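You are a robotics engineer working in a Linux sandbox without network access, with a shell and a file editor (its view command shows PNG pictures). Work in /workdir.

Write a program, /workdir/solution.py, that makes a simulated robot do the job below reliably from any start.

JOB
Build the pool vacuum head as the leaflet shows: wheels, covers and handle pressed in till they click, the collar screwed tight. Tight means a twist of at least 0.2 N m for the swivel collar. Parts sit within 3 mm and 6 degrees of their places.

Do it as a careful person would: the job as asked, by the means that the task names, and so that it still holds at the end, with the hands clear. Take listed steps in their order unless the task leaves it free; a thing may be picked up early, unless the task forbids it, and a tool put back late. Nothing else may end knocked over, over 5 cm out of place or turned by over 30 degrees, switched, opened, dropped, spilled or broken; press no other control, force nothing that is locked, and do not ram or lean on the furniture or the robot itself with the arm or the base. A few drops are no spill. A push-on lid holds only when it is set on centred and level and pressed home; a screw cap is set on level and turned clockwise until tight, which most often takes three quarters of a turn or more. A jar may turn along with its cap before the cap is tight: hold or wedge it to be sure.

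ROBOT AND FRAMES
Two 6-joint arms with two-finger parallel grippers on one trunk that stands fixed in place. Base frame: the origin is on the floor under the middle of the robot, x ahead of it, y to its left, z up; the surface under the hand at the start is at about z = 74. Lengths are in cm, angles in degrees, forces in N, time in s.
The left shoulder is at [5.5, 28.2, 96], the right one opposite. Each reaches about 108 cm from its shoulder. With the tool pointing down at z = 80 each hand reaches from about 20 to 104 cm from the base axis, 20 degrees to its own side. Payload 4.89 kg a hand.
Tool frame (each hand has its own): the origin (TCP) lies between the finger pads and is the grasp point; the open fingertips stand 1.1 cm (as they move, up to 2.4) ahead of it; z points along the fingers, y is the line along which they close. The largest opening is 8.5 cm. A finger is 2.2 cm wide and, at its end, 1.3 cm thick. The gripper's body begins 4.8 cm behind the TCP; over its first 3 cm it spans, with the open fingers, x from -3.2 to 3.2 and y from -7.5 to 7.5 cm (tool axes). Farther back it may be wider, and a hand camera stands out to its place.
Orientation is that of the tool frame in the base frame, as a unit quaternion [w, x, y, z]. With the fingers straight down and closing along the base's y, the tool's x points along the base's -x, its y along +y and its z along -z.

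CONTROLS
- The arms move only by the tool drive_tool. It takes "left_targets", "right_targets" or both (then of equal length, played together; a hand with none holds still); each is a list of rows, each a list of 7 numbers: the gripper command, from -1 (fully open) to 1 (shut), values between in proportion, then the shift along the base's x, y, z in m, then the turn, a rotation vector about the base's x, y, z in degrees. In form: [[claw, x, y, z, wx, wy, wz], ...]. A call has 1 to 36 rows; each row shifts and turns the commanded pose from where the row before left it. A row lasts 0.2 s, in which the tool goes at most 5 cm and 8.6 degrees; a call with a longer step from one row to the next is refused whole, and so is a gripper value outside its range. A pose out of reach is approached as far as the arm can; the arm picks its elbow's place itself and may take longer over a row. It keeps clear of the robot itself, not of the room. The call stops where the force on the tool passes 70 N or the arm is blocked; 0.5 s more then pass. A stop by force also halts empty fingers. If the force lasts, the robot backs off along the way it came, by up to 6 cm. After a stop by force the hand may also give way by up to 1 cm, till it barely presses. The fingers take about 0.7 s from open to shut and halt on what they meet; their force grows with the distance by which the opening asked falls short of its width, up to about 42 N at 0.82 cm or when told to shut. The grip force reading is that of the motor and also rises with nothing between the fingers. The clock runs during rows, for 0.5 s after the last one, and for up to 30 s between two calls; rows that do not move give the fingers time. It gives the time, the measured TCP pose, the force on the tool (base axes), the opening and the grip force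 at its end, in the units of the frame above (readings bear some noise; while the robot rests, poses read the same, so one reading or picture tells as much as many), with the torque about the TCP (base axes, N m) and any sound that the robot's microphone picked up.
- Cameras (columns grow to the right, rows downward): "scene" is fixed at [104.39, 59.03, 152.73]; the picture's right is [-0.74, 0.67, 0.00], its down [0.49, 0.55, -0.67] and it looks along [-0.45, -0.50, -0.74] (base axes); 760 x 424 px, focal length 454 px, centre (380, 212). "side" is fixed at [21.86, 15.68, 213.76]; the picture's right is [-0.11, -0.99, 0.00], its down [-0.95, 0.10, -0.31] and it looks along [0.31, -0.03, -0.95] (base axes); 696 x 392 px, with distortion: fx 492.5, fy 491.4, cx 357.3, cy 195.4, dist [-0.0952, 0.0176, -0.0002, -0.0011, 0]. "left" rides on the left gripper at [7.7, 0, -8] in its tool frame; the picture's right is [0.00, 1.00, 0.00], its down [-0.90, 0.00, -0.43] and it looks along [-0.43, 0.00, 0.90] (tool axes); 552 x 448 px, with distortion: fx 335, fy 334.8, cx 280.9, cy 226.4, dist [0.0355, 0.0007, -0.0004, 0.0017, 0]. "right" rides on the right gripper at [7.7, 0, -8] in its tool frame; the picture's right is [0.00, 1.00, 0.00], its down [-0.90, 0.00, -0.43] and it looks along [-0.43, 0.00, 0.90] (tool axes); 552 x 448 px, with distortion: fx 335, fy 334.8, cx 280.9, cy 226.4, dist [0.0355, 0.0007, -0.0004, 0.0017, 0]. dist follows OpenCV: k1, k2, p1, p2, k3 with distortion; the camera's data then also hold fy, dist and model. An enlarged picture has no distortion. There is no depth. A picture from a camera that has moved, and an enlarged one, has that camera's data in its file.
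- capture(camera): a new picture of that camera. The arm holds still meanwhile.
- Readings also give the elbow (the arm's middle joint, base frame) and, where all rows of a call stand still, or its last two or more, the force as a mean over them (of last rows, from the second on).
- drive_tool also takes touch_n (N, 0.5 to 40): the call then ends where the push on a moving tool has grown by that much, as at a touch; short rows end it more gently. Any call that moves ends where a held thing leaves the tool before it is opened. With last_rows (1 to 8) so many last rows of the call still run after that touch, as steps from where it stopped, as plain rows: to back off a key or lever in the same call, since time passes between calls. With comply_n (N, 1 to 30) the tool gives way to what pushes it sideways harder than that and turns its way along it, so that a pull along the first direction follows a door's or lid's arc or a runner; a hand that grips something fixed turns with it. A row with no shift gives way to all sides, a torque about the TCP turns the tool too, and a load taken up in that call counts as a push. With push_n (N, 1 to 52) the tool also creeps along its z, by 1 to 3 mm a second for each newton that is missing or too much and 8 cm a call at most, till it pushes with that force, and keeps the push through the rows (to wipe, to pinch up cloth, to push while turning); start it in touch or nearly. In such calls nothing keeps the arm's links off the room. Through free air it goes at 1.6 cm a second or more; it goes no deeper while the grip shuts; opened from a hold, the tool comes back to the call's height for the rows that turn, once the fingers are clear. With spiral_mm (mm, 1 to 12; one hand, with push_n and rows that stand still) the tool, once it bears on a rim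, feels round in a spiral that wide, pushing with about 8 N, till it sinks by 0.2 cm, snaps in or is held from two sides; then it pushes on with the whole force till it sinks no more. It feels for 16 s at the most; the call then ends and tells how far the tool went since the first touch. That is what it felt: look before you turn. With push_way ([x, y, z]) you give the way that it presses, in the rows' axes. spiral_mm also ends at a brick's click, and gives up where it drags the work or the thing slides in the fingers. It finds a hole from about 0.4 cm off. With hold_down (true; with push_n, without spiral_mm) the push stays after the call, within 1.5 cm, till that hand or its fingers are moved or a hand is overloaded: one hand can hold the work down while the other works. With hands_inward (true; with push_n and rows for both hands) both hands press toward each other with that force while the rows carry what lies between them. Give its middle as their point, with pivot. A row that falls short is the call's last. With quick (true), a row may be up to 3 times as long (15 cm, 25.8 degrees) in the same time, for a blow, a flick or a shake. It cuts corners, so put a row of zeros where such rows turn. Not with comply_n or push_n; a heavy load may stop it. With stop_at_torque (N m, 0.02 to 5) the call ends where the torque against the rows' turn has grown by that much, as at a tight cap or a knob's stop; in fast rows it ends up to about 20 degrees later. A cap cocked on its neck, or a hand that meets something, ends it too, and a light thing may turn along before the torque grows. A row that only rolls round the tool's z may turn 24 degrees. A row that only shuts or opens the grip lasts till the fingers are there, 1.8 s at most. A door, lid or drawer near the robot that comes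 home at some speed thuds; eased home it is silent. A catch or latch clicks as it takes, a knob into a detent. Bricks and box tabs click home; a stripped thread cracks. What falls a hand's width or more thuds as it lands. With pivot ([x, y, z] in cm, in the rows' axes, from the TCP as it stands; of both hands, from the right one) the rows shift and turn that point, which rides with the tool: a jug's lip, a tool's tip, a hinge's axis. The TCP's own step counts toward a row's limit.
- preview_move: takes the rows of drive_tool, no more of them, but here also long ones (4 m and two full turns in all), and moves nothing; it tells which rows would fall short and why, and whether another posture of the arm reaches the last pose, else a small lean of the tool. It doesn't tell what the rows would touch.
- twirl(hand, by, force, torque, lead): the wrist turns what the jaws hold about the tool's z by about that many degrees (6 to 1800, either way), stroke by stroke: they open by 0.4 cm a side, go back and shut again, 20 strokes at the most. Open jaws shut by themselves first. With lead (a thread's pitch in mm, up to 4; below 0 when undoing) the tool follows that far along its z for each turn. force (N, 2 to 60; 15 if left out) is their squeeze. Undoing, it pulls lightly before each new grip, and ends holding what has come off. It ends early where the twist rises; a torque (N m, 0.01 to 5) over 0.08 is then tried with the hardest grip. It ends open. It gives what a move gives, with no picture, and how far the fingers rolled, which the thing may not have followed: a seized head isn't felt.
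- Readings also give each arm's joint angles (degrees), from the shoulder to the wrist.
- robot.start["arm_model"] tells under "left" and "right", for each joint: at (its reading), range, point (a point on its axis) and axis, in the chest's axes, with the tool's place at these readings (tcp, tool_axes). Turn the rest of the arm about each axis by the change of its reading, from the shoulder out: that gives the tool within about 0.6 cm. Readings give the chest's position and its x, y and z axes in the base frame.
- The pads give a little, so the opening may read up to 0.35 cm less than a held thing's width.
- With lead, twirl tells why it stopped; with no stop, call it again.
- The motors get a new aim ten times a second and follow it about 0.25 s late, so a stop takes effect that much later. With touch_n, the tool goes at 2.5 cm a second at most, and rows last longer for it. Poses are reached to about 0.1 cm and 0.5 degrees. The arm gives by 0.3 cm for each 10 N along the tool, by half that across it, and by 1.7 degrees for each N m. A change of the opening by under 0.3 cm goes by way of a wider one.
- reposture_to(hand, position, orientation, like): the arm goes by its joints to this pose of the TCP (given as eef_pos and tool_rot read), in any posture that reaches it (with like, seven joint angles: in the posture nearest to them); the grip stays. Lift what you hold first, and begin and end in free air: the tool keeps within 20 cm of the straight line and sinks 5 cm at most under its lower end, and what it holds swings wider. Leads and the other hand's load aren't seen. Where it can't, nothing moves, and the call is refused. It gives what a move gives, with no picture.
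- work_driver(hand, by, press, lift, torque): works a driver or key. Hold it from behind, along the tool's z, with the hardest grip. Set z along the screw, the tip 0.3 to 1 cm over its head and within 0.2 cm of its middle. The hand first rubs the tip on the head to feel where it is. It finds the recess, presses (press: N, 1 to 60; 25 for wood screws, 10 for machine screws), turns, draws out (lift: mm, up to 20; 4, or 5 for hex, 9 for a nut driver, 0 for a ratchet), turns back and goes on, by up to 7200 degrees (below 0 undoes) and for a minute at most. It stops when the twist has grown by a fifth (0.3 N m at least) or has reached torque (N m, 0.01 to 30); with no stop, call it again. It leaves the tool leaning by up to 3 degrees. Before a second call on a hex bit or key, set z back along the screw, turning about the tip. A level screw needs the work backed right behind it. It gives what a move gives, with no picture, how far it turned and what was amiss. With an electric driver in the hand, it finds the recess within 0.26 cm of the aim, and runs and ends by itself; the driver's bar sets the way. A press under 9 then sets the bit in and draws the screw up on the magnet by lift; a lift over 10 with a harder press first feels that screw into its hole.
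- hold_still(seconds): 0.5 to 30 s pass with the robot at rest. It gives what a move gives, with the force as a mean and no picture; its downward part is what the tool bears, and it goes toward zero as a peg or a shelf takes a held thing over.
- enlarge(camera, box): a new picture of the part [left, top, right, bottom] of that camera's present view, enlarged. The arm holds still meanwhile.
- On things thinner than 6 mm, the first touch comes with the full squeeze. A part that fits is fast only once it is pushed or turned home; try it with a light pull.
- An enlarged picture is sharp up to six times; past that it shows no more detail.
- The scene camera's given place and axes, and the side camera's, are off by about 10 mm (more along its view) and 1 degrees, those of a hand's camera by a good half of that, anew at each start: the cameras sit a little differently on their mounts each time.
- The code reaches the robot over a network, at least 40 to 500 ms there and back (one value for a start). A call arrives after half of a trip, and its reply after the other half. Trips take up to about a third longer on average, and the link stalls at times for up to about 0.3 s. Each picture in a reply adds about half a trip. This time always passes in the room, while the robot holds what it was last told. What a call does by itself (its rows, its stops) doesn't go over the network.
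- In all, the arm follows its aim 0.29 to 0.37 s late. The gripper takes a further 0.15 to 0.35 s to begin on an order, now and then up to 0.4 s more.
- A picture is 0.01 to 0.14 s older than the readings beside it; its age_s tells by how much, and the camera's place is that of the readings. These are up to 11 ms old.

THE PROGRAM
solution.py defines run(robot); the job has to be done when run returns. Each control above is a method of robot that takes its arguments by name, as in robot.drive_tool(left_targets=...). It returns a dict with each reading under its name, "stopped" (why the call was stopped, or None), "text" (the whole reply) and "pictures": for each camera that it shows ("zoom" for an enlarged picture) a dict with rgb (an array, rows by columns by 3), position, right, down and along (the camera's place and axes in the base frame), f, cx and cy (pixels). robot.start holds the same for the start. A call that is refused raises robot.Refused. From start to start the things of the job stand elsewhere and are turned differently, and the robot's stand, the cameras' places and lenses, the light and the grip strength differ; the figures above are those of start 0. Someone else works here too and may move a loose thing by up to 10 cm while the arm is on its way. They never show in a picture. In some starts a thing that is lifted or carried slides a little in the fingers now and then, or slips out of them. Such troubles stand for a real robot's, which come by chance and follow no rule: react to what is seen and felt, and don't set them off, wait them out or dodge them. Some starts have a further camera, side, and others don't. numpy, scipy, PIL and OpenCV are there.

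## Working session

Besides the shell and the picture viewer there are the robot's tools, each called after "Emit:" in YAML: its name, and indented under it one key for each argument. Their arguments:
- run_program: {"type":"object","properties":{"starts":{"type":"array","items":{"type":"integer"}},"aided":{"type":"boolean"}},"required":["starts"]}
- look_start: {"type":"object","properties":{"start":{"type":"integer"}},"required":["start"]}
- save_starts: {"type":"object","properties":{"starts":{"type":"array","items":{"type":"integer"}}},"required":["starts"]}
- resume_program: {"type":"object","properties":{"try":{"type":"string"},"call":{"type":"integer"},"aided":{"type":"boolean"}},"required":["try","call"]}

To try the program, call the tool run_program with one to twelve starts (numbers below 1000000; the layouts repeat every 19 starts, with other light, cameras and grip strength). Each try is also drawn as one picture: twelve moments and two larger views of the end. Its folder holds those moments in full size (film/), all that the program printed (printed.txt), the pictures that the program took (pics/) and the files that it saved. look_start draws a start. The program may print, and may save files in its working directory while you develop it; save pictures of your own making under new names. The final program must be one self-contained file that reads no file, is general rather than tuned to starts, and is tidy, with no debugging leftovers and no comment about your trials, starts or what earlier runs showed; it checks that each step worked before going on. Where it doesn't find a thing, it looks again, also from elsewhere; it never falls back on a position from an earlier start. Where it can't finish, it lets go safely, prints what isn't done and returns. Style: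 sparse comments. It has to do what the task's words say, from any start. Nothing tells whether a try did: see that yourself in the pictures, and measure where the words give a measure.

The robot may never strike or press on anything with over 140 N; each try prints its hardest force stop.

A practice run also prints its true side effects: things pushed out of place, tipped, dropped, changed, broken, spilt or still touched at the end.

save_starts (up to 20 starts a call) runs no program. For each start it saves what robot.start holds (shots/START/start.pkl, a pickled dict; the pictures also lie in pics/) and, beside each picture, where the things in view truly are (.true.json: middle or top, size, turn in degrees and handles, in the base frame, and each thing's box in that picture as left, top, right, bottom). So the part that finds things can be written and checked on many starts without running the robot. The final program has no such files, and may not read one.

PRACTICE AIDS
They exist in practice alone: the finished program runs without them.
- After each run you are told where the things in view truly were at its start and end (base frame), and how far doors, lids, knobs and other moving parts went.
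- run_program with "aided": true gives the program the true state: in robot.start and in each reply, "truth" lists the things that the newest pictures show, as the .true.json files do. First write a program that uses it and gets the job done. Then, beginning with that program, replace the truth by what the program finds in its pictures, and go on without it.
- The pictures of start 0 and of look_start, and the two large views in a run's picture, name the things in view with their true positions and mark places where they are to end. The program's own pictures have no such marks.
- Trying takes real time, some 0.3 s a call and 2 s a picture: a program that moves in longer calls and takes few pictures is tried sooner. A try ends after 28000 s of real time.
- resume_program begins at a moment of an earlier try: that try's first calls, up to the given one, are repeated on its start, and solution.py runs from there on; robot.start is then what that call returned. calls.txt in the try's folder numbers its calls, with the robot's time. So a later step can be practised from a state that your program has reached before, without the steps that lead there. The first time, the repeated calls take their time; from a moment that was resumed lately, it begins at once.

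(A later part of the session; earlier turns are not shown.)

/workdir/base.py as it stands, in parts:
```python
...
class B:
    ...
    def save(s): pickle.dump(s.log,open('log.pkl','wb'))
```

```bash
cd /workdir; cat src/c_vision.py; cat tmp/dims2.py
```

```text
# ---------------------------------------------------------------- vision

class View:
    """A picture without distortion; mount is the camera's offset from its stated place."""

    def __init__(self, picture, mount, blockers=()):
        self.rgb = picture['rgb']
        self.f, self.centre = picture['f'], np.array([picture['cx'], picture['cy']])
        if picture.get('dist') is not None:
            lens = np.array([[self.f, 0, picture['cx']], [0, picture.get('fy', self.f), picture['cy']], [0, 0, 1]])
            plain = lens.copy()
            plain[1, 1] = self.f
            self.rgb = cv2.undistort(self.rgb, lens, np.array(picture['dist'], float), None, plain)
        self.smooth = cv2.GaussianBlur(self.rgb.astype(np.float32), (0, 0), 0.8)
        self.size = np.array(self.rgb.shape[1::-1])
        u, _, vt = np.linalg.svd(np.stack([picture[k] for k in ('right', 'down', 'along')], 1))
        self.stated = pose(picture['position'], u @ vt)
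        self.mount = mount
        self.blockers = list(blockers)

    @property
    def T(self):
        return self.stated @ self.mount

    def project(self, points):
        q = apply(inverse(self.T), points)
        depth = np.maximum(q[..., 2], 1e-3)
        return self.f * q[..., :2] / depth[..., None] + self.centre, depth

    def rays(self, pixels):
        flat = (pixels - self.centre) / self.f
        return np.concatenate([flat, np.ones_like(flat[..., :1])], -1) @ self.T[:3, :3].T

    def on_plane(self, pixels, z):
        rays, eye = self.rays(pixels), self.T[:3, 3]
        return eye + rays * (z - eye[2]) / rays[..., 2:]

    def sees(self, points, others=()):
        pixels, depth = self.project(points)
        seen = ((pixels > 4) & (pixels < self.size - 5)).all(1) & (depth > 3)
        for shape, T in itertools.chain(self.blockers, others):
            if seen.any():
                back = inverse(T)
                seen[seen] = ~shape.hides(apply(back, points[seen]), apply(back, self.T[:3, 3]))
        return seen

    def outline(self, shape, T, others=()):
        """Visible edge points of a shape: own coordinates, pixels, normals in the picture, cm per pixel."""
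        edges = shape.outline(apply(inverse(T), self.T[:3, 3]))
        edges = edges[self.sees(apply(T, edges[:, :3]), others)]
        pixels, depth = self.project(apply(T, edges[:, :3]))
        ahead, _ = self.project(apply(T, edges[:, :3] + 0.01 * edges[:, 3:]))
        return edges[:, :3], pixels, unit(ahead - pixels)[:, ::-1] * [1, -1], depth / self.f

    def sample(self, image, pixels):
        pixels = pixels.astype(np.float32)
        return cv2.remap(image, pixels[..., 0], pixels[..., 1], cv2.INTER_LINEAR, borderMode=cv2.BORDER_REPLICATE)

    def nearest_edges(self, pixels, normals, reach):
        """For each pixel, the offset along its normal to the likeliest edge, and that edge's clearness."""
        count = int(min(np.ceil(reach.max()), 60)) + 2
        steps = np.arange(-count, count + 1.0)
        across = pixels[:, None] + steps[:, None] * normals[:, None]
        along = 1.5 * normals[:, None, ::-1] * [1, -1]
        lanes = [self.sample(self.smooth, across + k * along) for k in (-1, 0, 1)]
        slope = np.linalg.norm(np.gradient(sum(lanes) / 3, axis=1), axis=2)
        askew = np.linalg.norm(lanes[2] - lanes[0], axis=2) / 3
        peak = (slope[:, 1:-1] >= slope[:, :-2]) & (slope[:, 1:-1] > slope[:, 2:])
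        clear = np.clip(slope - 1.5 * askew - 1.0, 0, None)[:, 1:-1]
        clear = peak * clear / (clear + 4)
        best = np.argmax(clear * np.exp(-(steps[1:-1] / reach[:, None]) ** 2), 1)
        rows = np.arange(len(pixels))
        a, b, c = (slope[rows, best + k] for k in range(3))
        offset = steps[best + 1] + np.clip(0.5 * (a - c) / np.minimum(a - 2 * b + c, -1e-6), -0.5, 0.5)
        return offset, clear[rows, best] * (np.abs(offset) < 1.5 * reach)

    def match(self, shape, T, reach, others=()):
        """Edge points of the shape, each with the normal of the sight plane through its edge in the picture."""
        points, pixels, normals, scale = self.outline(shape, T, others)
        if not len(points):
            return points, points, scale, scale
        offset, clear = self.nearest_edges(pixels, normals, np.maximum(reach / scale, 1.5))
        found = pixels + offset[:, None] * normals
        planes = unit(np.cross(self.rays(found), self.rays(found + normals[:, ::-1] * [1, -1])))
        return points, planes, clear, scale


def edge_weights(miss, clear, scale, reach):
    spread = np.maximum(0.35 * reach, 0.7 * scale)
    return clear / (1 + (miss / spread) ** 2) ** 2 / (0.08 ** 2 + scale ** 2)


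def stiffness(shift, tilt, R=np.eye(3)):
    """Weights that hold a pose within the given spreads along and about the axes R."""
    weights = np.zeros((6, 6))
    weights[:3, :3] = R @ np.diag(np.ones(3) / np.square(shift)) @ R.T
    weights[3:, 3:] = R @ np.diag(np.ones(3) / np.radians(tilt) ** 2) @ R.T
    return weights


FREE = stiffness(2, 30)
LEVEL = stiffness((5, 5, 0.005), (0.02, 0.02, 60))


def fit(shape, T, views, reaches, held=LEVEL, others=()):
    """Moves the pose till the shape's edges lie on the edges in the views."""
    start = T
    for reach in reaches:
        matches = [(view.T[:3, 3], *view.match(shape, T, reach, others)) for view in views]
        for _ in range(4):
            drift = np.r_[T[:3, 3] - start[:3, 3], cv2.Rodrigues(T[:3, :3] @ start[:3, :3].T)[0].ravel()]
            H, g = held.copy(), held @ drift
            for eye, points, planes, clear, scale in matches:
                arms = points @ T[:3, :3].T
                miss = ((arms + T[:3, 3] - eye) * planes).sum(1)
                J = np.hstack([planes, np.cross(arms, planes)])
                JW = J.T * edge_weights(miss, clear, scale, reach)
                H, g = H + JW @ J, g + JW @ miss
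            T = twisted(T, -np.linalg.solve(H, g))
    return T


def agreement(shape, T, views, others=()):
    """How well the shape's visible edges show in the views, from 0 to 1."""
    total, count = 0.0, 20
    for view in views:
        points, planes, clear, scale = view.match(shape, T, 0.08, others)
        miss = ((apply(T, points) - view.T[:3, 3]) * planes).sum(1)
        total += (np.minimum(1.5 * clear, 1) * np.exp(-0.5 * (miss / np.maximum(0.06, scale)) ** 2)).sum()
        count += len(points)
    return total / count


def calibrate(shape, T, views, reaches):
    """Finds a level shape's pose together with the mount of the camera that took the views."""
    mount = views[0].mount
    prior = np.zeros((12, 12))
    prior[:6, :6], prior[6:, 6:] = stiffness(5, (0.02, 0.02, 60)), stiffness(1, 1)
    for reach in reaches:
        matches = []
        for view in views:
            points, planes, clear, scale = view.match(shape, T, reach)
            matches.append((view, points, planes @ view.T[:3, :3], clear, scale))
        for _ in range(4):
            drift = np.r_[np.zeros(6), mount[:3, 3], cv2.Rodrigues(mount[:3, :3])[0].ravel()]
            H, g = prior.copy(), prior @ drift
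            for view, points, planes, clear, scale in matches:
                planes = planes @ view.T[:3, :3].T
                arms = points @ T[:3, :3].T
                sights = arms + T[:3, 3] - view.T[:3, 3]
                miss = (sights * planes).sum(1)
                R = view.stated[:3, :3]
                J = np.hstack([planes, np.cross(arms, planes), -planes @ R, -np.cross(sights, planes) @ R])
                JW = J.T * edge_weights(miss, clear, scale, reach)
                H, g = H + JW @ J, g + JW @ miss
            step = -np.linalg.solve(H, g)
            T = twisted(T, step[:6])
            mount[:] = twisted(mount, step[6:])
    return T
__name__='x'
exec(open('tmp/dims.py').read())
d,T,m=pickle.load(open('tmp/plate.pkl','rb')); mount[:]=m
d['bz']=1.65; d['br']=2.47;d['rt']=2.23
vs=[V[i] for i in (0,1,2,3,4,5,7,8,9,10,11,12,13,14)]
d,T=fitdims(plate,d,T,vs,cal=True,reaches=(.1,.06,.06,.05))
pickle.dump((d,T,mount.copy()),open('tmp/plate2.pkl','wb'))
m=mount.copy()
fitdims(plate,d,T,vs,cal=True,reaches=(.05,),fs=True)
mount[:]=m
def wheel(d):
    t=Solid((d['r'],d['w'])); ax=Solid((d['ar'],d['al']))
    so=[t,Solid((d['r2'],d['w2']),holes=[Solid((d['ri'],1))]),ax]
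    e=[]
    for s in(-1,1): e+=[ring(d['r'],(0,0,s*d['w'])),ring(d['r2'],(0,0,s*d['w2'])),ring(d['ri'],(0,0,s*d['w2'])),ring(d['ar'],(0,0,s*d['al']),step=.1)]
    return Shape(so,e,[t,ax])
Tw=pose((73,2.4,75.95),turn(EZ,-178)@turn(EY,90))
wv=[V[i] for i in (18,19,0,3,4)]
dw,Tw=fitdims(wheel,dict(r=1.97,w=.57,r2=1.85,w2=.7,ri=1.58,ar=.3,al=1.6),Tw,wv,reaches=(.15,.1,.06,.05))
def handle(d):
    sh=Solid((d['r'],(d['z2']-d['z1'])/2),(0,0,(d['z1']+d['z2'])/2)); pin=Solid((d['pr'],d['pl']),(0,0,d['pz']),turn(EY,90)); bt=Solid((d['br'],d['bl']),(0,0,d['bz']),turn(EX,90))
    so=[sh,pin,bt,Solid((d['tx'],d['ty'],1.7),(0,0,1.7)),Solid((d['rt'],.2),(0,0,d['zt']-.2))]
    e=[box_edges(d['tx'],d['ty'],1.7,(0,0,1.7)),ring(d['rt'],(0,0,d['zt'])),ring(d['r'],(0,0,d['z2']))]
    for s in(-1,1): e+=[ring(d['pr'],(s*d['pl'],0,d['pz']),turn(EY,90),.1),ring(d['br'],(0,s*d['bl'],d['bz']),turn(EX,90),.1)]
    return Shape(so,e,[sh,pin,bt])
Th=pose((48.9,29.2,74),turn(EZ,121))
hv=[V[i] for i in (20,21,22,23,3)]
dh,Th=fitdims(handle,dict(r=1.3,z1=3.8,z2=11.6,zt=11.8,rt=1.15,pr=.3,pl=1.6,pz=1.2,br=.35,bl=1.55,bz=9.5,tx=.7,ty=1.1),Th,hv,fixed=('z1',),reaches=(.3,.2,.15,.1,.06,.05),dof=(0,1,5))
def swivel(d):
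    t=Solid((d['r'],d['h']/2),(0,0,d['h']/2),holes=[Solid((d['ri'],5))]); f=Solid((d['rf'],d['hf']/2),(0,0,d['hf']/2),holes=[Solid((d['ri'],5))])
    return Shape([t,f],[ring(d['rt'],(0,0,d['h'])),ring(d['ri'],(0,0,d['h'])),ring(d['rf'],(0,0,0)),ring(d['rf'],(0,0,d['hf'])),ring(d['r'],(0,0,d['hf']))],[t,f])
sv=[V[i] for i in (15,4,3,0)]
ds,Ts=fitdims(swivel,dict(r=1.8,rt=1.72,ri=1.52,h=4,rf=2.03,hf=.4),pose((69.8,22.4,74)),sv,reaches=(.15,.1,.06,.05),dof=(0,1))
def collar(d):
    t=Solid((d['r'],d['h']/2),(0,0,d['h']/2),holes=[Solid((d['rb'],d['hb']/2),(0,0,d['hb']/2)),Solid((d['ri'],1),(0,0,1+d['hb']))])
    return Shape([t],[ring(d['r'],(0,0,d['h'])),ring(d['ri'],(0,0,d['h'])),ring(d['r'],(0,0,0)),ring(d['ri'],(0,0,d['hb']))],[t])
cv=[V[i] for i in (16,17,4,3,0)]
dc,Tc=fitdims(collar,dict(r=2.88,ri=1.9,h=1.8,rb=2.55,hb=1.45),pose((72.4,9.7,74)),cv,reaches=(.15,.1,.06,.05),dof=(0,1))
draw([V[18],V[19]],wheel(dw),Tw,'tmp/1.png');draw([V[20],V[21],V[22]],handle(dh),Th,'tmp/2.png');draw([V[15]],swivel(ds),Ts,'tmp/3.png');draw([V[16],V[17]],collar(dc),Tc,'tmp/4.png');draw([V[12]],plate(d),T,'tmp/5.png')
W=Image.new('RGB',(1656,1350))
W.paste(Image.open('tmp/1.png'),(0,0));W.paste(Image.open('tmp/5.png'),(1104,0));W.paste(Image.open('tmp/2.png'),(0,450));W.paste(Image.open('tmp/4.png'),(0,900));W.paste(Image.open('tmp/3.png'),(1104,900));W.save('tmp/a.png')
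```

```bash
cd /workdir; cat tmp/dims.py; cat tmp/ex3.py; cat base.py
```

```text
import sys,pickle
exec(open('src/a_geometry.py').read()); exec(open('src/c_vision.py').read())
from PIL import Image
from scipy.optimize import least_squares
log=pickle.load(open('runs/004_start0/log.pkl','rb'))
mount=np.eye(4); mount[:]=twisted(mount,np.array([-.19,-.13,-.85,.01,.002,-.006]))
def fingers(gap):
    tip=2.42-0.0315*max(gap-2,0)**2
    return Shape([Solid((1.3,.9,2.1),(0,s*(gap/2+.7),tip-1.9)) for s in (-1,1)]+[Solid((2,2,2),(0,s*(gap/2+1.6),tip-5.4)) for s in (-1,1)])
def view(l,m=mount):
    h=l['hand']; q=l['last'][h+'_tool_rot']
    T=pose(l['last'][h+'_eef_pos'],Rotation.from_quat([*q[1:],q[0]]).as_matrix())
    return View(l['pic'],m,[(fingers(8.5),T)])
V=[view(l) for l in log]
def draw(views,shape,T,name,k=1):
    ims=[]
    for v in views:
        im=np.zeros((450*k,552*k,3),'u1'); r=cv2.resize(v.rgb,None,fx=k,fy=k,interpolation=cv2.INTER_CUBIC)[:450*k,:552*k]; im[:r.shape[0],:r.shape[1]]=r
        _,px,_,_=v.outline(shape,T)
        for p in px: cv2.circle(im,tuple(int(x) for x in ((p+.5)*k-.5)*16),16,(255,0,0),-1,cv2.LINE_AA,4)
        ims.append(im)
    n=3 if k==1 else 2
    while len(ims)%n: ims.append(0*ims[0])
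    Image.fromarray(np.vstack([np.hstack(ims[i:i+n]) for i in range(0,len(ims),n)])).save(name)
def plate(d):
    slots=[(x,y) for x in (-d['sx'],d['sx']) for y in (-d['sy'],d['sy'])]
    e=[rectangle(d['hx'],d['hy'],(0,0,0),1.2,.4),rectangle(d['hx'],d['hy'],(0,0,-d['th']),1.2,.4)]
    so=[Solid((d['hx'],d['hy'],d['th']/2),(0,0,-d['th']/2),holes=[Solid((d['sw'],d['sl'],2),(x,y,0)) for x,y in slots]+[Solid((d['hole'],3),(0,d['by'],0))])]
    for x,y in slots: e.append(rectangle(d['sw'],d['sl'],(x,y,0)))
    for x,y,z,w in [(x,y,d['cz'],d['cx']) for x,y in slots]+[(0,d['hyy'],d['hz'],d['hcx'])]:
        for s in (-1,1):
            so.append(Solid((.3,1.4,.5),(x+s*w,y,.5)))
            for t in (-1,1):
                so.append(Solid((.3,.35,z/2),(x+s*w,y+t*.75,z/2)))
                e.append(rectangle(d['cw'],d['cl'],(x+s*w,y+t*d['cy'],z),0.03,.1))
    boss=Solid((d['br'],d['bz']/2),(0,d['by'],d['bz']/2),holes=[Solid((d['hole'],d['bf']/2),(0,d['by'],d['bf']/2)),Solid((d['rr'],1),(0,d['by'],d['bf']+1))])
    so.append(boss)
    e+=[ring(d['br']-.03,(0,d['by'],d['bz'])),ring(d['rt'],(0,d['by'],d['bz'])),ring(d['rr'],(0,d['by'],d['bf'])),ring(d['hole'],(0,d['by'],d['bf'])),ring(d['br'],(0,d['by'],0))]
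    for s in (-1,1):
        c=np.array([s*d['wx'],d['wy'],0])
        e+=[rectangle(d['ox'],d['oy'],c),rectangle(d['ix'],d['iy'],c,.3)]
        so.append(Solid((d['ox'],d['oy'],.22),c+[0,0,.22],holes=[Solid((d['ix'],d['iy'],1),c)]))
    return Shape(so,e)
def fitdims(mk,d,T,views,fixed=(),cal=False,reaches=(.2,.12,.08,.06),dof=(0,1,2,5),fs=False):
    keys=[k for k in d if k not in fixed]
    for reach in reaches:
        sh=mk(d); base=sh.edges
        dE=[]
        data=[]
        for v in views:
            pts,pl,cl,sc=v.match(sh,T,reach)
            if not len(pts): continue
            eye=apply(inverse(T),v.T[:3,3])
            D=np.zeros((len(pts),3,len(keys)))
            data.append([v,pts,pl@v.T[:3,:3],cl,sc,D,eye])
        from scipy.spatial import cKDTree
        for j,k in enumerate(keys):
            s2=mk({**d,k:d[k]+1e-5})
            s2.hides=lambda p,e: np.zeros(len(p),bool)
            for it in data:
                o=s2.outline(it[6])[:,:3]; dist,i=cKDTree(o).query(it[1]); it[5][:,:,j]=(o[i]-it[1])/1e-5*(dist<1e-4)[:,None]
        m0=views[0].mount.copy()
        def res(x):
            tw=np.zeros(6); tw[list(dof)]=x[:len(dof)]; T2=twisted(T,tw); m=twisted(m0,x[6:12]*cal); r=[]
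            for v,pts,pl,cl,sc,D,_ in data:
                q=apply(inverse(v.stated@m)@T2,pts+D@x[13:]); q[:,:2]*=1+x[12]*fs
                r.append((q*pl).sum(1)*np.sqrt(cl)/np.hypot(.02,.5*sc))
            return np.r_[np.concatenate(r),x*.5]
        s=least_squares(res,np.zeros(13+len(keys)),loss='cauchy',f_scale=reach/.1); x=s.x
        tw=np.zeros(6); tw[list(dof)]=x[:len(dof)]; T=twisted(T,tw); views[0].mount[:]=twisted(m0,x[6:12]*cal)
        d={**d,**{k:d[k]+x[13+j] for j,k in enumerate(keys)}}
        print('med',np.median(abs(s.fun)).round(3),'f',x[12].round(4),end='; ')
    print({k:round(float(v),3) for k,v in d.items()}); print('pose',T[:3,3].round(3),turn_vector(T[:3,:3]).round(2),'mount',views[0].mount[:3,3].round(3),turn_vector(views[0].mount[:3,:3]).round(3))
    return d,T
if __name__=='__main__':
    d=dict(sx=14,sy=4,hx=16.5,hy=7.6,th=.5,sw=.88,sl=2.15,hole=1.52,by=2.6,cz=2.1,cx=1.17,hz=2.2,hcx=1.1,hyy=-5.2,cw=.25,cl=.14,cy=.8,br=2.45,bz=1.35,bf=1.0,rr=2.08,rt=2.2,wx=8.3,wy=0,ox=2.45,oy=2.4,ix=2.1,iy=2.1)
    T=pose((55.07,7.15,75.37),turn(EZ,-91.3))
    vs=[V[i] for i in (0,1,2,3,4,5,7,8,9,10,11,12,13,14)]
    d,T=fitdims(plate,d,T,vs,cal=True,reaches=(.3,.2,.15,.12,.08,.06,.06))
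    pickle.dump((d,T,mount),open('tmp/plate.pkl','wb'))
    draw([V[i] for i in (1,2,5,7,8,9,11,12,13)],plate(d),T,'tmp/a.png')
    fitdims(plate,d,T,vs,cal=True,reaches=(.06,),fs=True)
import pickle
DOWN=np.diag([-1.,1,-1])
class H:
    def __init__(s,robot,name):
        s.r=robot; s.n=name; s.last=robot.start; s.cmd=s.meas(); s.g=-1; s.log=LOG
    def meas(s):
        q=s.last[s.n+'_tool_rot']; return pose(s.last[s.n+'_eef_pos'],Rotation.from_quat([*q[1:],q[0]]).as_matrix())
    def rep(s,tag):
        l=s.last; n=s.n; m=s.meas()
        extra={k:v for k,v in l.items() if k not in('pictures','text','truth','t','stopped') and not k.startswith(('left_','right_','chest','left joints','right joints'))}
        print(f"{tag} t{l['t']} z{m[2,3]:.2f} err{np.round(m[:3,3]-s.cmd[:3,3],2)} {np.round(turn_vector(m[:3,:3]@s.cmd[:3,:3].T),1)} F{l[n+'_ft_force']} M{l[n+'_ft_torque']} gap{l[n+'_finger_gap']} {l[n+'_finger_force']}",(l['stopped'] or '')[:90],extra or '')
    def go(s,T,step=4.5,tag=None,**kw):
        d=T[:3,3]-s.cmd[:3,3]; w=turn_vector(T[:3,:3]@s.cmd[:3,:3].T)
        n=int(max(1,np.ceil(np.linalg.norm(d)/step),np.ceil(np.linalg.norm(w)/8)))
        s.last=s.r.drive_tool(**{s.n+'_targets':[[float(x) for x in (s.g,*(d/n/100),*(w/n))]]*n},**kw)
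        if s.last['stopped']:
            u=unit(d); s.cmd=shifted(s.cmd,u*((s.meas()[:3,3]-s.cmd[:3,3])@u))
        else: s.cmd=T
        if tag or s.last['stopped']: s.rep(tag)
    def grip(s,gap,tag=None):
        s.g=1-gap/4.25; s.last=s.r.drive_tool(**{s.n+'_targets':[[s.g,0,0,0,0,0,0]]})
        if tag: s.rep(tag)
    def shot(s,tag,box=None):
        r=s.r.capture(camera=s.n) if box is None else s.r.enlarge(camera=s.n,box=box)
        s.log.append(dict(tag=tag,hand=s.n,pic=list(r['pictures'].values())[0],last={k:v for k,v in s.last.items() if k not in('pictures','text')},truth=r.get('truth')))
        return r
LOG=[]
def tip(gap): return 2.42-0.0315*max(gap-2,0)**2
def tool(x,y,z,yaw): return pose((x,y,z),turn(EZ,yaw)@DOWN)
def run(robot):
    L,R=H(robot,'left'),H(robot,'right')
    P=pose((55.058,7.143,75.41),turn(EZ,-91.37))
    box=[131,210,421,446]
    def pick(h,x,y,tipz,yaw,w,tag):
        T=tool(x,y,tipz+tip(w),yaw)
        h.go(shifted(h.cmd,[0,0,max(0,92-h.cmd[2,3])]))
        h.g=1-min(w+1.6,8.5)/4.25
        h.go(tool(x,y,92,yaw)); h.go(shifted(T,[0,0,3])); h.go(T,1,tag+' at')
        h.grip(0,'shut'); h.go(tool(x,y,92,yaw),tag='lifted'); h.shot(tag+' held',box)
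    def place(h,x,y,tipz,yaw,w,tag,above=2.5,press=0):
        p=apply(P,np.array([x,y,0])); T=tool(p[0],p[1],tipz+tip(w),yaw-1.37)
        h.go(tool(p[0],p[1],92,yaw-1.37)); h.go(shifted(T,[0,0,above+1])); h.go(shifted(T,[0,0,above]),tag=tag+' hover, goal z %.2f'%T[2,3]); h.shot(tag+' hover',box)
        h.go(shifted(T,[0,0,-.4]),.15,'touch',touch_n=4)
        for k in range(press):
            h.go(shifted(h.cmd,[0,0,-.15]),.15,'press')
            if 'click' in h.last['text'] or h.last[h.n+'_ft_force'][2]>40: break
        h.shot(tag+' placed',box)
        return T
    def leave(h,w):
        h.go(shifted(h.cmd,[0,0,h.meas()[2,3]-h.cmd[2,3]]))
        h.grip(w+.8,'open'); h.go(shifted(h.cmd,[0,0,7]),2); h.shot('after',[131,120,421,356])
    R.go(tool(45,-45,105,0))
    for (x,y,yaw),(sx,sy) in zip([(72.99,2.35,2.3),(77.8,17.6,-15),(86.5,15.1,-36),(49.7,45.7,-54)],[(14,4),(14,-4),(-14,4),(-14,-4)]):
        pick(L,x,y,75.65,yaw,4,'wheel'); place(L,sx,sy,75.7,-90 if sx>0 else 90,4,'wheel',press=12); leave(L,4)
    print(L.last['text'])
    L.go(tool(45,40,105,0))
    for (x,y,yaw),(sx,sy) in zip([(79.5,-6.1,38),(71,-17.8,-6),(81.4,-18.5,-91),(65.9,-15.1,-70)],[(-8.3,1.1),(-8.3,-1.1),(8.3,1.1),(8.3,-1.1)]):
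        pick(R,x,y,74.8,yaw,4,'weight'); place(R,sx,sy,76.2,0,4,'weight'); leave(R,4)
    for (x,y,yaw),sx in zip([(61.3,-25.3,-8),(69.5,-38.5,-24)],(-8.3,8.3)):
        pick(R,x,y,74.7,yaw,5.6,'cover'); place(R,sx,0,76.1,90,5.6,'cover',press=12); leave(R,5.6)
    R.go(tool(45,-45,105,0))
    pick(L,69.83,22.36,75.5,0,3.7,'swivel'); place(L,0,2.6,78.05,0,3.7,'swivel'); leave(L,3.7)
    pick(L,72.43,9.7,74.4,90,5.8,'collar'); place(L,0,2.6,76.2,90,5.8,'collar',above=6)
    pickle.dump(LOG,open('log.pkl','wb'))
import numpy as np, cv2, pickle, time
from scipy.spatial.transform import Rotation as Rot
R0=np.diag([-1.,1,-1])
def Rz(a): return Rot.from_euler('z',a,degrees=True).as_matrix()
def Ry(a): return Rot.from_euler('y',a,degrees=True).as_matrix()
def Rx(a): return Rot.from_euler('x',a,degrees=True).as_matrix()
def q2R(q): return Rot.from_quat([q[1],q[2],q[3],q[0]]).as_matrix()
class B:
    def __init__(s,robot):
        s.r=robot; s.last=robot.start; s.grip={'left':-1,'right':-1}; s.log=[]
    def pose(s,h): return np.array(s.last[h+'_eef_pos']),q2R(s.last[h+'_tool_rot'])
    def move(s,h,p,R,grip=None,step=4.5,**kw):
        p0,Rc=s.pose(h)
        if grip is not None: s.grip[h]=grip
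        d=np.array(p)-p0; w=np.degrees(Rot.from_matrix(R@Rc.T).as_rotvec())
        n=int(max(1,np.ceil(np.linalg.norm(d)/step),np.ceil(np.linalg.norm(w)/8)))
        rows=[[s.grip[h],*(d/n/100),*(w/n)]]*n
        for i in range(0,n,36):
            s.last=s.r.drive_tool(**{h+'_targets':[list(map(float,x)) for x in rows[i:i+36]]},**kw)
        if s.last['stopped']: print('stopped',s.last['stopped'])
        return s.last
    def shot(s,h,box=None,tag=''):
        r=s.r.capture(camera=h) if box is None else s.r.enlarge(camera=h,box=[int(b) for b in box])
        pic=list(r['pictures'].values())[0]
        s.log.append(dict(tag=tag,hand=h,box=box,pic=pic,last={k:v for k,v in s.last.items() if k not in('pictures','text')},truth=r.get('truth')))
        return pic
    def look(s,h,target,dist,yaw,tilt,box=None,tag=''):
        # tilt: camera's angle from the vertical
        R=Rz(yaw)@Ry(25.5-tilt)@R0
        al=R@np.array([-0.4305,0,0.9026])
        p=np.array(target)-al*dist-R@np.array([7.7,0,-8])
        p0,Rc=s.pose(h)
        s.move(h,p,R)
        s.move(h,p,R)
        print(tag,'err',np.round(s.pose(h)[0]-p,2),s.last[h+'_joint angles'])
        return s.shot(h,box,tag)
    def save(s): pickle.dump(s.log,open('log.pkl','wb'))
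```

```bash
cd /workdir; python3 -c "
import pickle,json
s=pickle.load(open('shots/0/start.pkl','rb'))
for k,v in s.items():
    if k=='pictures':
        for c,p in v.items(): print(c,{a:(b if a!='rgb' else b.shape) for a,b in p.items()})
    elif k!='text': print(k,v)
"; ls shots/0/pics; cat shots/0/pics/*scene.true.json | head -c 5000; cat runs/006_start0/calls.txt | head -20; cat tmp/pics.py
```

```text
stopped None
t 0.0
left_eef_pos [56.27, 26.58, 106.2]
left_tool_rot [0.0, 0.0, 1.0, 0.0]
left_ft_force [0.1, -0.1, 0.7]
left_ft_torque [-0.03, -0.04, 0.0]
left_finger_gap 8.52
left_finger_force 0.0
left_joint angles [2.3, 3.3, 0.0, 98.5, 101.9, 90.0, 2.3]
left_elbow [8.58, 41.38, 138.31]
right_eef_pos [54.11, -14.63, 107.65]
right_tool_rot [0.0, 0.0, 1.0, 0.0]
right_ft_force [0.3, -0.3, 0.0]
right_ft_torque [0.0, -0.01, 0.0]
right_finger_gap 8.52
right_finger_force 0.0
right_joint angles [15.6, 6.8, 0.0, 92.6, 99.4, 90.0, 15.7]
right_elbow [10.41, -40.01, 138.32]
chest position [-0.01, 0.01, 96.0]
chest axes [[1.0, -0.0002, 0.0], [0.0002, 1.0, 0.0], [0.0, 0.0, 1.0]]
scene {'position': array([104.39,  59.03, 152.73]), 'right': array([-0.7448,  0.6673,  0.    ]), 'down': array([ 0.4933,  0.5505, -0.6735]), 'along': array([-0.4494, -0.5016, -0.7392]), 'f': 454.4, 'cx': 380.0, 'cy': 212.0, 'age_s': 0.094, 'rgb': (424, 760, 3)}
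right {'position': array([ 46.39, -14.64, 115.68]), 'right': array([2.e-03, 1.e+00, 3.e-04]), 'down': array([ 0.9019, -0.0019,  0.4318]), 'along': array([ 4.318e-01, -5.000e-04, -9.019e-01]), 'f': 335.0, 'cx': 280.9, 'cy': 226.4, 'fy': 334.8, 'dist': array([ 0.0355,  0.0007, -0.0004,  0.0017,  0.    ]), 'model': 'radial', 'age_s': 0.036, 'rgb': (448, 552, 3)}
left {'position': array([ 48.56,  26.49, 114.19]), 'right': array([ 0.0012,  1.    , -0.001 ]), 'down': array([ 9.021e-01, -7.000e-04,  4.316e-01]), 'along': array([ 0.4316, -0.0015, -0.9021]), 'f': 335.0, 'cx': 280.9, 'cy': 226.4, 'fy': 334.8, 'dist': array([ 0.0355,  0.0007, -0.0004,  0.0017,  0.    ]), 'model': 'radial', 'age_s': 0.055, 'rgb': (448, 552, 3)}
side {'position': array([ 21.86,  15.68, 213.76]), 'right': array([-0.1066, -0.9943,  0.    ]), 'down': array([-0.9463,  0.1015, -0.3068]), 'along': array([ 0.3051, -0.0327, -0.9518]), 'f': 492.5, 'cx': 357.3, 'cy': 195.4, 'fy': 491.4, 'dist': array([-0.0952,  0.0176, -0.0002, -0.0011,  0.    ]), 'model': 'radial', 'age_s': 0.088, 'rgb': (392, 696, 3)}
arm_model {'left': {'at': [2.28, 3.32, 0.0, 98.53, 101.87, 89.98, 2.28], 'range': [[-170.0, 170.0], [-95.0, 112.0], [0.0, 0.0], [2.0, 164.0], [-66.0, 273.0], [-170.0, 170.0], [-175.0, 175.0]], 'point': [[6.0, 42.0, 0.0], [5.45, 28.21, 0.0], [5.45, 28.21, 0.0], [8.43, 41.2, 42.43], [46.77, 39.68, 34.38], [46.26, 26.99, 34.38], [56.26, 26.59, 24.38]], 'axis': [[0.0, 0.0, -1.0], [0.0397, 0.9992, 0.0], [0.0, 0.0, 0.0], [0.0397, 0.9992, 0.0], [-0.0397, -0.9992, 0.0], [0.9992, -0.0397, 0.0003], [-0.0003, 0.0003, 1.0]], 'slides': [False, False, False, False, False, False, False], 'tcp': [56.26, 26.58, 10.18], 'tool_axes': [[-1.0, -0.0001, -0.0003], [-0.0001, 1.0, -0.0003], [0.0003, -0.0003, -1.0]]}, 'right': {'at': [15.63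, 6.76, 0.0, 92.55, 99.36, 89.96, 15.65], 'range': [[-170.0, 170.0], [-95.0, 112.0], [0.0, 0.0], [2.0, 164.0], [-66.0, 273.0], [-170.0, 170.0], [-175.0, 175.0]], 'point': [[6.0, -42.0, 0.0], [2.28, -28.71, 0.0], [2.28, -28.71, 0.0], [10.63, -39.98, 42.2], [47.88, -29.56, 35.86], [44.46, -17.33, 35.86], [54.1, -14.62, 25.87]], 'axis': [[0.0, 0.0, 1.0], [-0.2694, 0.963, 0.0], [0.0, 0.0, 0.0], [-0.2694, 0.963, 0.0], [0.2694, -0.963, 0.0], [-0.963, -0.2694, -0.0008], [0.0006, 0.0008, -1.0]], 'slides': [False, False, False, False, False, False, False], 'tcp': [54.11, -14.61, 11.66], 'tool_axes': [[-1.0, 0.0005, -0.0006], [0.0005, 1.0, 0.0008], [0.0006, 0.0008, -1.0]]}}
000_left.json
000_left.png
000_left.true.json
000_right.json
000_right.png
000_right.true.json
000_scene.json
000_scene.png
000_scene.true.json
000_side.json
000_side.png
000_side.true.json
{"time_s": 0.0, "things": [{"name": "vacuum plate", "centre": [55.0, 7.2, 75.8], "size": [33.0, 15.2, 3.6], "yaw": -91.0, "tilt": 0, "foot_top_z": [74.0, 77.6], "box": [316, 156, 455, 266]}, {"name": "steel weight", "centre": [79.5, -6.1, 74.9], "size": [4.0, 1.8, 1.8], "yaw": 128.0, "tilt": 0, "foot_top_z": [74.0, 75.8], "box": [252, 219, 272, 232]}, {"name": "steel weight", "centre": [71.0, -17.8, 74.9], "size": [4.0, 1.8, 1.8], "yaw": -96.0, "tilt": 0, "foot_top_z": [74.0, 75.8], "box": [258, 173, 273, 189]}, {"name": "steel weight", "centre": [81.4, -18.5, 74.9], "size": [4.0, 1.8, 1.8], "yaw": 179.0, "tilt": 0, "foot_top_z": [74.0, 75.8], "box": [216, 192, 236, 208]}, {"name": "steel weight", "centre": [65.9, -15.1, 74.9], "size": [4.0, 1.8, 1.8], "yaw": 20.0, "tilt": 0, "foot_top_z": [74.0, 75.8], "box": [281, 169, 297, 186]}, {"name": "hose swivel", "centre": [69.8, 22.4, 76.0], "size": [4.1, 4.1, 4.0], "yaw": -139.0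, "tilt": 0, "foot_top_z": [74.0, 78.0], "box": [369, 266, 389, 293]}, {"name": "vacuum wheel", "centre": [77.8, 17.6, 76.0], "size": [3.2, 3.9, 3.9], "yaw": 165.0, "tilt": 0, "foot_top_z": [74.0, 77.9], "box": [325, 276, 341, 297]}, {"name": "vacuum wheel", "centre": [49.7, 45.7, 76.0], "size": [3.2, 3.9, 3.9], "yaw": 126.0, "tilt": 0, "foot_top_z": [74.0, 77.9], "box": [525, 286, 543, 307]}, {"name": "vacuum wheel", "centre": [73.0, 2.4, 76.0], "size": [3.2, 3.9, 3.9], "yaw": -178.0, "tilt": 0, "foot_top_z": [74.0, 77.9], "box": [300, 221, 316, 239]}, {"name": "vacuum wheel", "centre": [86.5, 15.1, 76.0], "size": [3.2, 3.9, 3.9], "yaw": -36.0, "tilt": 0, "foot_top_z": [74.0, 77.9], "box": [281, 293, 298, 314]}, {"name": "weight cover", "centre": [61.3, -25.3, 75.1], "size": [5.6, 5.6, 2.3], "yaw": 172.0, "tilt": 0, "foot_top_z": [74.0, 76.3], "box": [267, 136, 296, 161]}, {"name": "weight cover", "centre": [69.5, -38.5, 75.1], "size": [5.6, 5.6, 2.3], "yaw": -24.0, "tilt": 0, "foot_top_z": [74.0, 76.3], "box": [215, 126, 240, 149]}, {"name": "swivel collar", "centre": [72.4, 9.7, 74.9], "size": [5.9, 5.9, 1.8], "yaw": -71.0, "tilt": 0, "foot_top_z": [74.0, 75.8], "box": [316, 239, 344, 265]}, {"name": "pole handle", "centre": [48.9, 29.2, 79.9], "size": [3.2, 3.2, 11.8], "yaw": 121.0, "tilt": 0, "foot_top_z": [74.0, 85.8], "box": [464, 210, 487, 254]}, {"name": "parts holder", "centre": [63.8, 36.0, 74.6], "size": [11.0, 21.5, 1.3], "yaw": -90.0, "tilt": 0, "foot_top_z": [74.0, 75.3], "box": [389, 261, 506, 366]}]}1 2.4 s drive_tool
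2 3.3 s drive_tool
3 5.6 s drive_tool
4 6.9 s drive_tool
5 8.2 s drive_tool
6 9.8 s drive_tool
7 11.3 s drive_tool
8 11.4 s enlarge
9 14.5 s drive_tool
10 15.8 s drive_tool
11 16.8 s drive_tool
12 16.9 s enlarge
13 21.3 s drive_tool
14 22.5 s drive_tool
15 23.6 s drive_tool
16 24.7 s drive_tool
17 25.8 s drive_tool
18 26.9 s drive_tool
19 28.1 s drive_tool
20 29.2 s drive_tool
import sys,glob,numpy as np,cv2
from PIL import Image
run=sys.argv[1]; idx=[int(x) for x in sys.argv[2].split(',')]
n=int(sys.argv[4]) if len(sys.argv)>4 else 3
w=1656//n if n>3 else 552; h=w*450//552
ims=[]
for i in idx:
    f=[x for x in sorted(glob.glob(f"{run}/pics/*.png")) if "/000_" not in x][i]
    im=cv2.resize(np.array(Image.open(f).convert('RGB')),(w,h),interpolation=cv2.INTER_AREA)
    cv2.putText(im,f.split('/')[-1][:-4],(5,18),0,0.5,(255,255,0),2); ims.append(im)
while len(ims)%n: ims.append(np.zeros_like(ims[0]))
Image.fromarray(np.vstack([np.hstack(ims[i:i+n]) for i in range(0,len(ims),n)])).save(sys.argv[3])
```

View /workdir/start0/pics/000_scene.png

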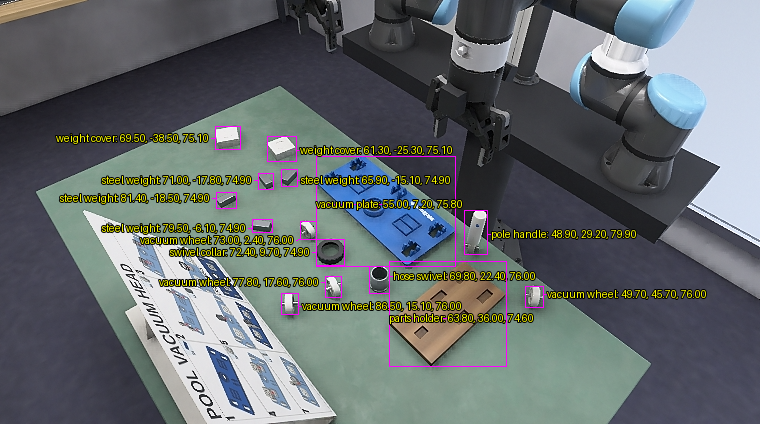

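View /workdir/tmp/m_scene_0.png

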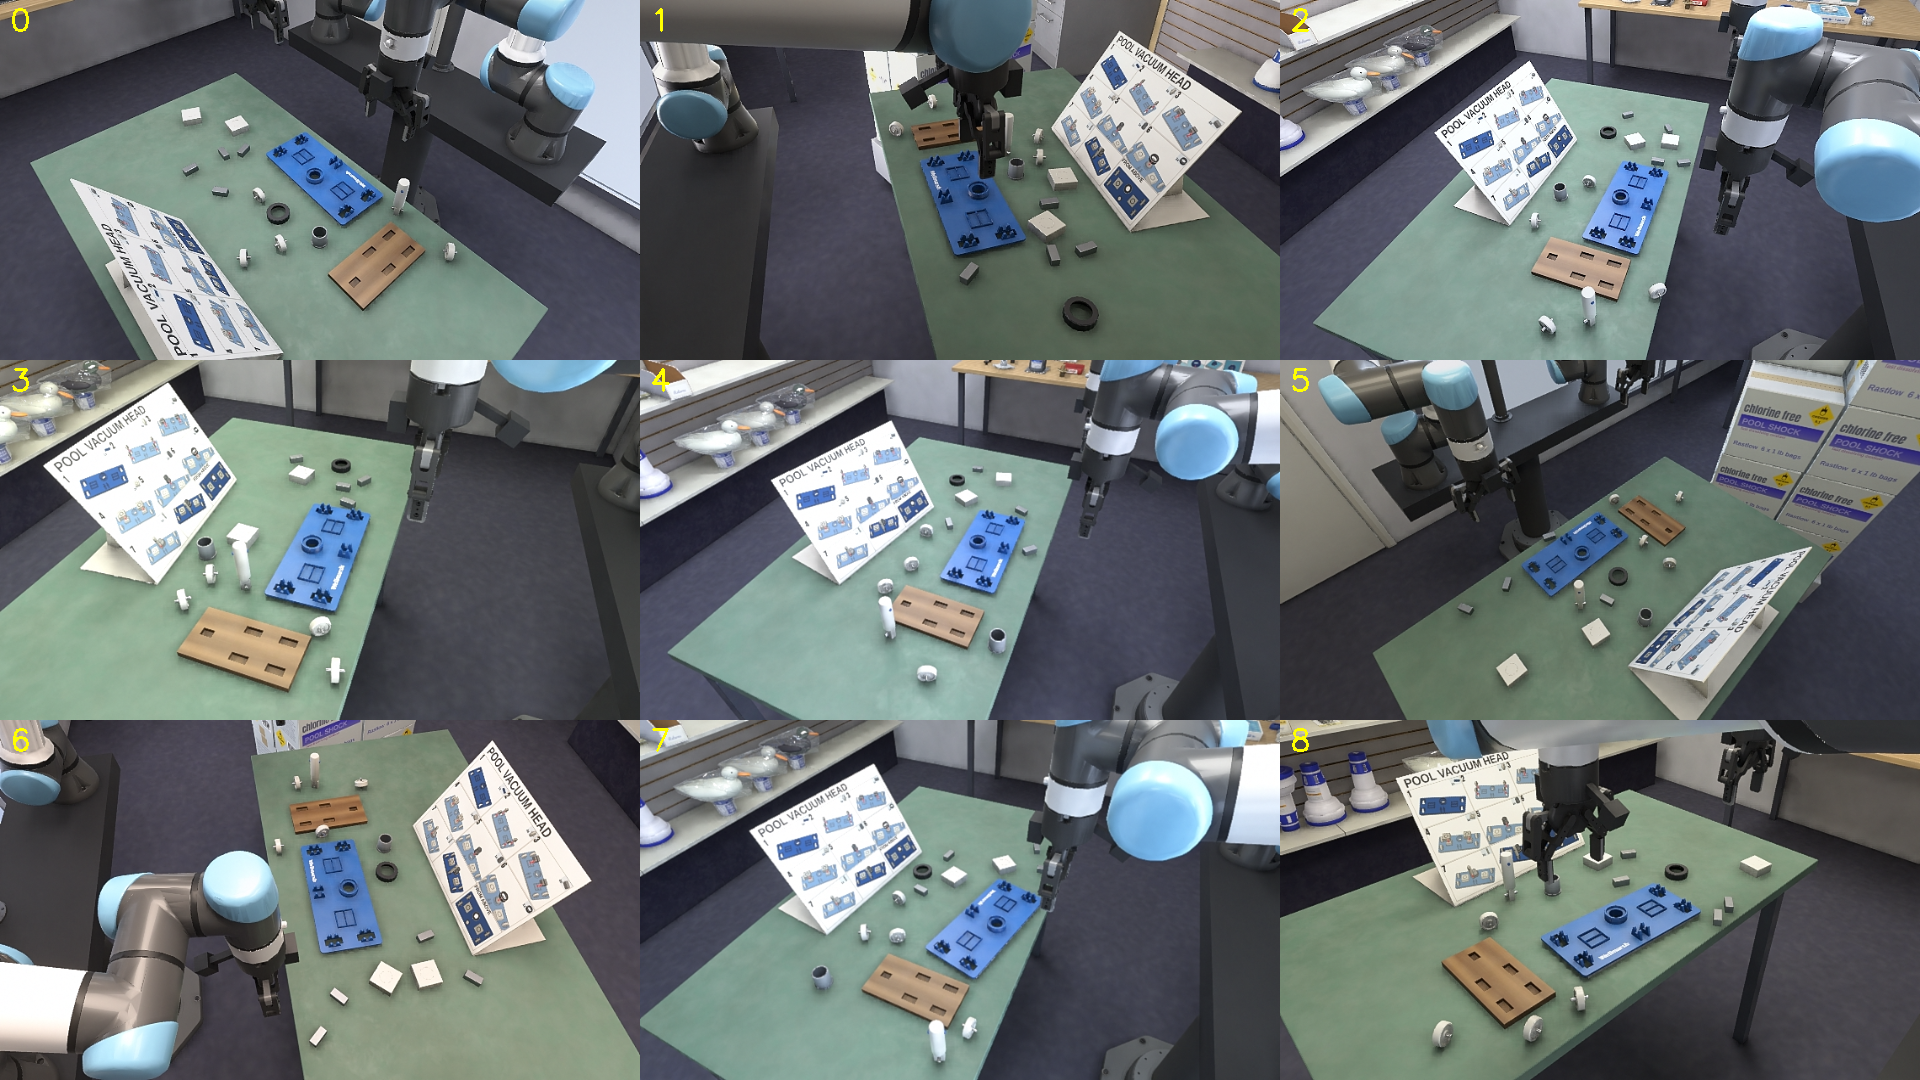

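```bash
cd /workdir; python3 -c "
import pickle,numpy as np
from PIL import Image
ims=[]
for s,c in [(0,'left'),(0,'right'),(5,'left'),(6,'right'),(8,'left'),(13,'right')]:
    p=pickle.load(open(f'shots/{s}/start.pkl','rb'))['pictures'][c]
    im=np.zeros((480,640,3),'u1'); r=p['rgb'][:480,:640]; im[:r.shape[0],:r.shape[1]]=r; ims.append(im); print(s,c,p['rgb'].shape,p['f'],p['position'])
Image.fromarray(np.vstack([np.hstack(ims[:3]),np.hstack(ims[3:])])).save('tmp/a.png')
for s in range(19):
    d=pickle.load(open(f'shots/{s}/start.pkl','rb'))
    print(s,d['left_eef_pos'],d['right_eef_pos'],d['left_tool_rot'],d['chest position'],d['pictures']['left']['rgb'].shape,d['pictures']['left']['f'],d['pictures']['right']['f'],d['arm_model']['left']['point'][0])
"
```

```text
0 left (448, 552, 3) 335.0 [ 48.56  26.49 114.19]
0 right (448, 552, 3) 335.0 [ 46.39 -14.64 115.68]
5 left (448, 552, 3) 335.0 [ 46.42  14.42 116.68]
6 right (448, 552, 3) 335.0 [ 48.52 -36.38 106.56]
8 left (448, 552, 3) 335.0 [ 50.45  19.53 110.93]
13 right (448, 552, 3) 335.0 [ 58.02 -29.94 109.14]
0 [56.27, 26.58, 106.2] [54.11, -14.63, 107.65] [0.0, 0.0, 1.0, 0.0] [-0.01, 0.01, 96.0] (448, 552, 3) 335.0 335.0 [6.0, 42.0, 0.0]
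1 [58.98, 31.61, 98.51] [53.44, -16.89, 104.87] [0.0, 0.0, 1.0, 0.0] [0.01, 0.0, 95.99] (448, 552, 3) 335.0 335.0 [6.0, 42.0, 0.0]
2 [51.95, 21.1, 104.7] [54.8, -26.09, 107.93] [0.0, 0.0, 1.0, 0.0] [-0.01, -0.02, 96.01] (448, 552, 3) 335.0 335.0 [6.0, 42.0, 0.0]
3 [53.32, 17.3, 107.87] [61.03, -35.04, 103.71] [0.0, 0.0, 1.0, 0.0] [0.0, -0.02, 96.01] (448, 552, 3) 335.0 335.0 [6.0, 42.0, 0.0]
4 [50.64, 24.04, 103.32] [55.95, -19.63, 99.05] [0.0, 0.0, 1.0, 0.0] [0.01, 0.0, 95.98] (448, 552, 3) 335.0 335.0 [6.0, 42.0, 0.0]
5 [54.2, 14.35, 108.65] [62.98, -41.54, 106.3] [0.0, 0.0, 1.0, 0.0] [-0.01, -0.0, 96.01] (448, 552, 3) 335.0 335.0 [6.0, 42.0, 0.0]
6 [67.68, 29.92, 103.75] [56.19, -36.4, 98.54] [0.0, 0.0, 1.0, 0.0] [-0.0, -0.0, 96.0] (448, 552, 3) 335.0 335.0 [6.0, 42.0, 0.0]
7 [49.75, 25.87, 105.06] [57.04, -16.47, 106.54] [0.0, 0.0, 1.0, 0.0] [0.01, -0.02, 96.01] (448, 552, 3) 335.0 335.0 [6.0, 42.0, 0.0]
8 [58.19, 19.48, 102.89] [57.14, -22.21, 102.55] [0.0, 0.0, 1.0, 0.0] [-0.01, -0.01, 95.99] (448, 552, 3) 335.0 335.0 [6.0, 42.0, 0.0]
9 [54.07, 14.74, 106.54] [53.19, -31.22, 101.4] [0.0, 0.0, 1.0, 0.0] [-0.0, 0.01, 96.0] (448, 552, 3) 335.0 335.0 [6.0, 42.0, 0.0]
10 [46.55, 37.25, 100.52] [55.29, -9.08, 102.26] [0.0, 0.0, 1.0, 0.0] [0.01, -0.02, 96.0] (448, 552, 3) 335.0 335.0 [6.0, 42.0, 0.0]
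11 [57.02, 16.57, 100.53] [69.74, -39.33, 103.32] [0.0, 0.0, 1.0, 0.0] [0.01, -0.0, 96.01] (448, 552, 3) 335.0 335.0 [6.0, 42.0, 0.0]
12 [65.62, 32.65, 105.8] [54.24, -14.09, 101.51] [0.0, 0.0, 1.0, 0.0] [-0.01, -0.0, 96.02] (448, 552, 3) 335.0 335.0 [6.0, 42.0, 0.0]
13 [51.77, 21.5, 99.09] [65.76, -29.94, 101.11] [0.0, 0.0, 1.0, 0.0] [-0.02, -0.01, 96.01] (448, 552, 3) 335.0 335.0 [6.0, 42.0, 0.0]
14 [58.22, 16.76, 104.67] [64.39, -34.05, 104.23] [0.0, 0.0, 1.0, 0.0] [-0.0, 0.01, 96.01] (448, 552, 3) 335.0 335.0 [6.0, 42.0, 0.0]
15 [54.52, 31.23, 106.94] [66.72, -30.15, 108.31] [0.0, 0.0, 1.0, 0.0] [0.01, -0.01, 96.0] (448, 552, 3) 335.0 335.0 [6.0, 42.0, 0.0]
16 [59.6, 39.44, 108.14] [63.56, -14.75, 103.28] [0.0, 0.0, 1.0, 0.0] [0.0, -0.02, 96.0] (448, 552, 3) 335.0 335.0 [6.0, 42.0, 0.0]
17 [55.62, 21.09, 106.31] [51.66, -21.74, 104.45] [0.0, 0.0, 1.0, 0.0] [0.0, 0.01, 96.0] (448, 552, 3) 335.0 335.0 [6.0, 42.0, 0.0]
18 [58.42, 21.73, 107.61] [67.54, -22.31, 99.26] [0.0, 0.0, 1.0, 0.0] [-0.03, -0.0, 96.01] (448, 552, 3) 335.0 335.0 [6.0, 42.0, 0.0]
```

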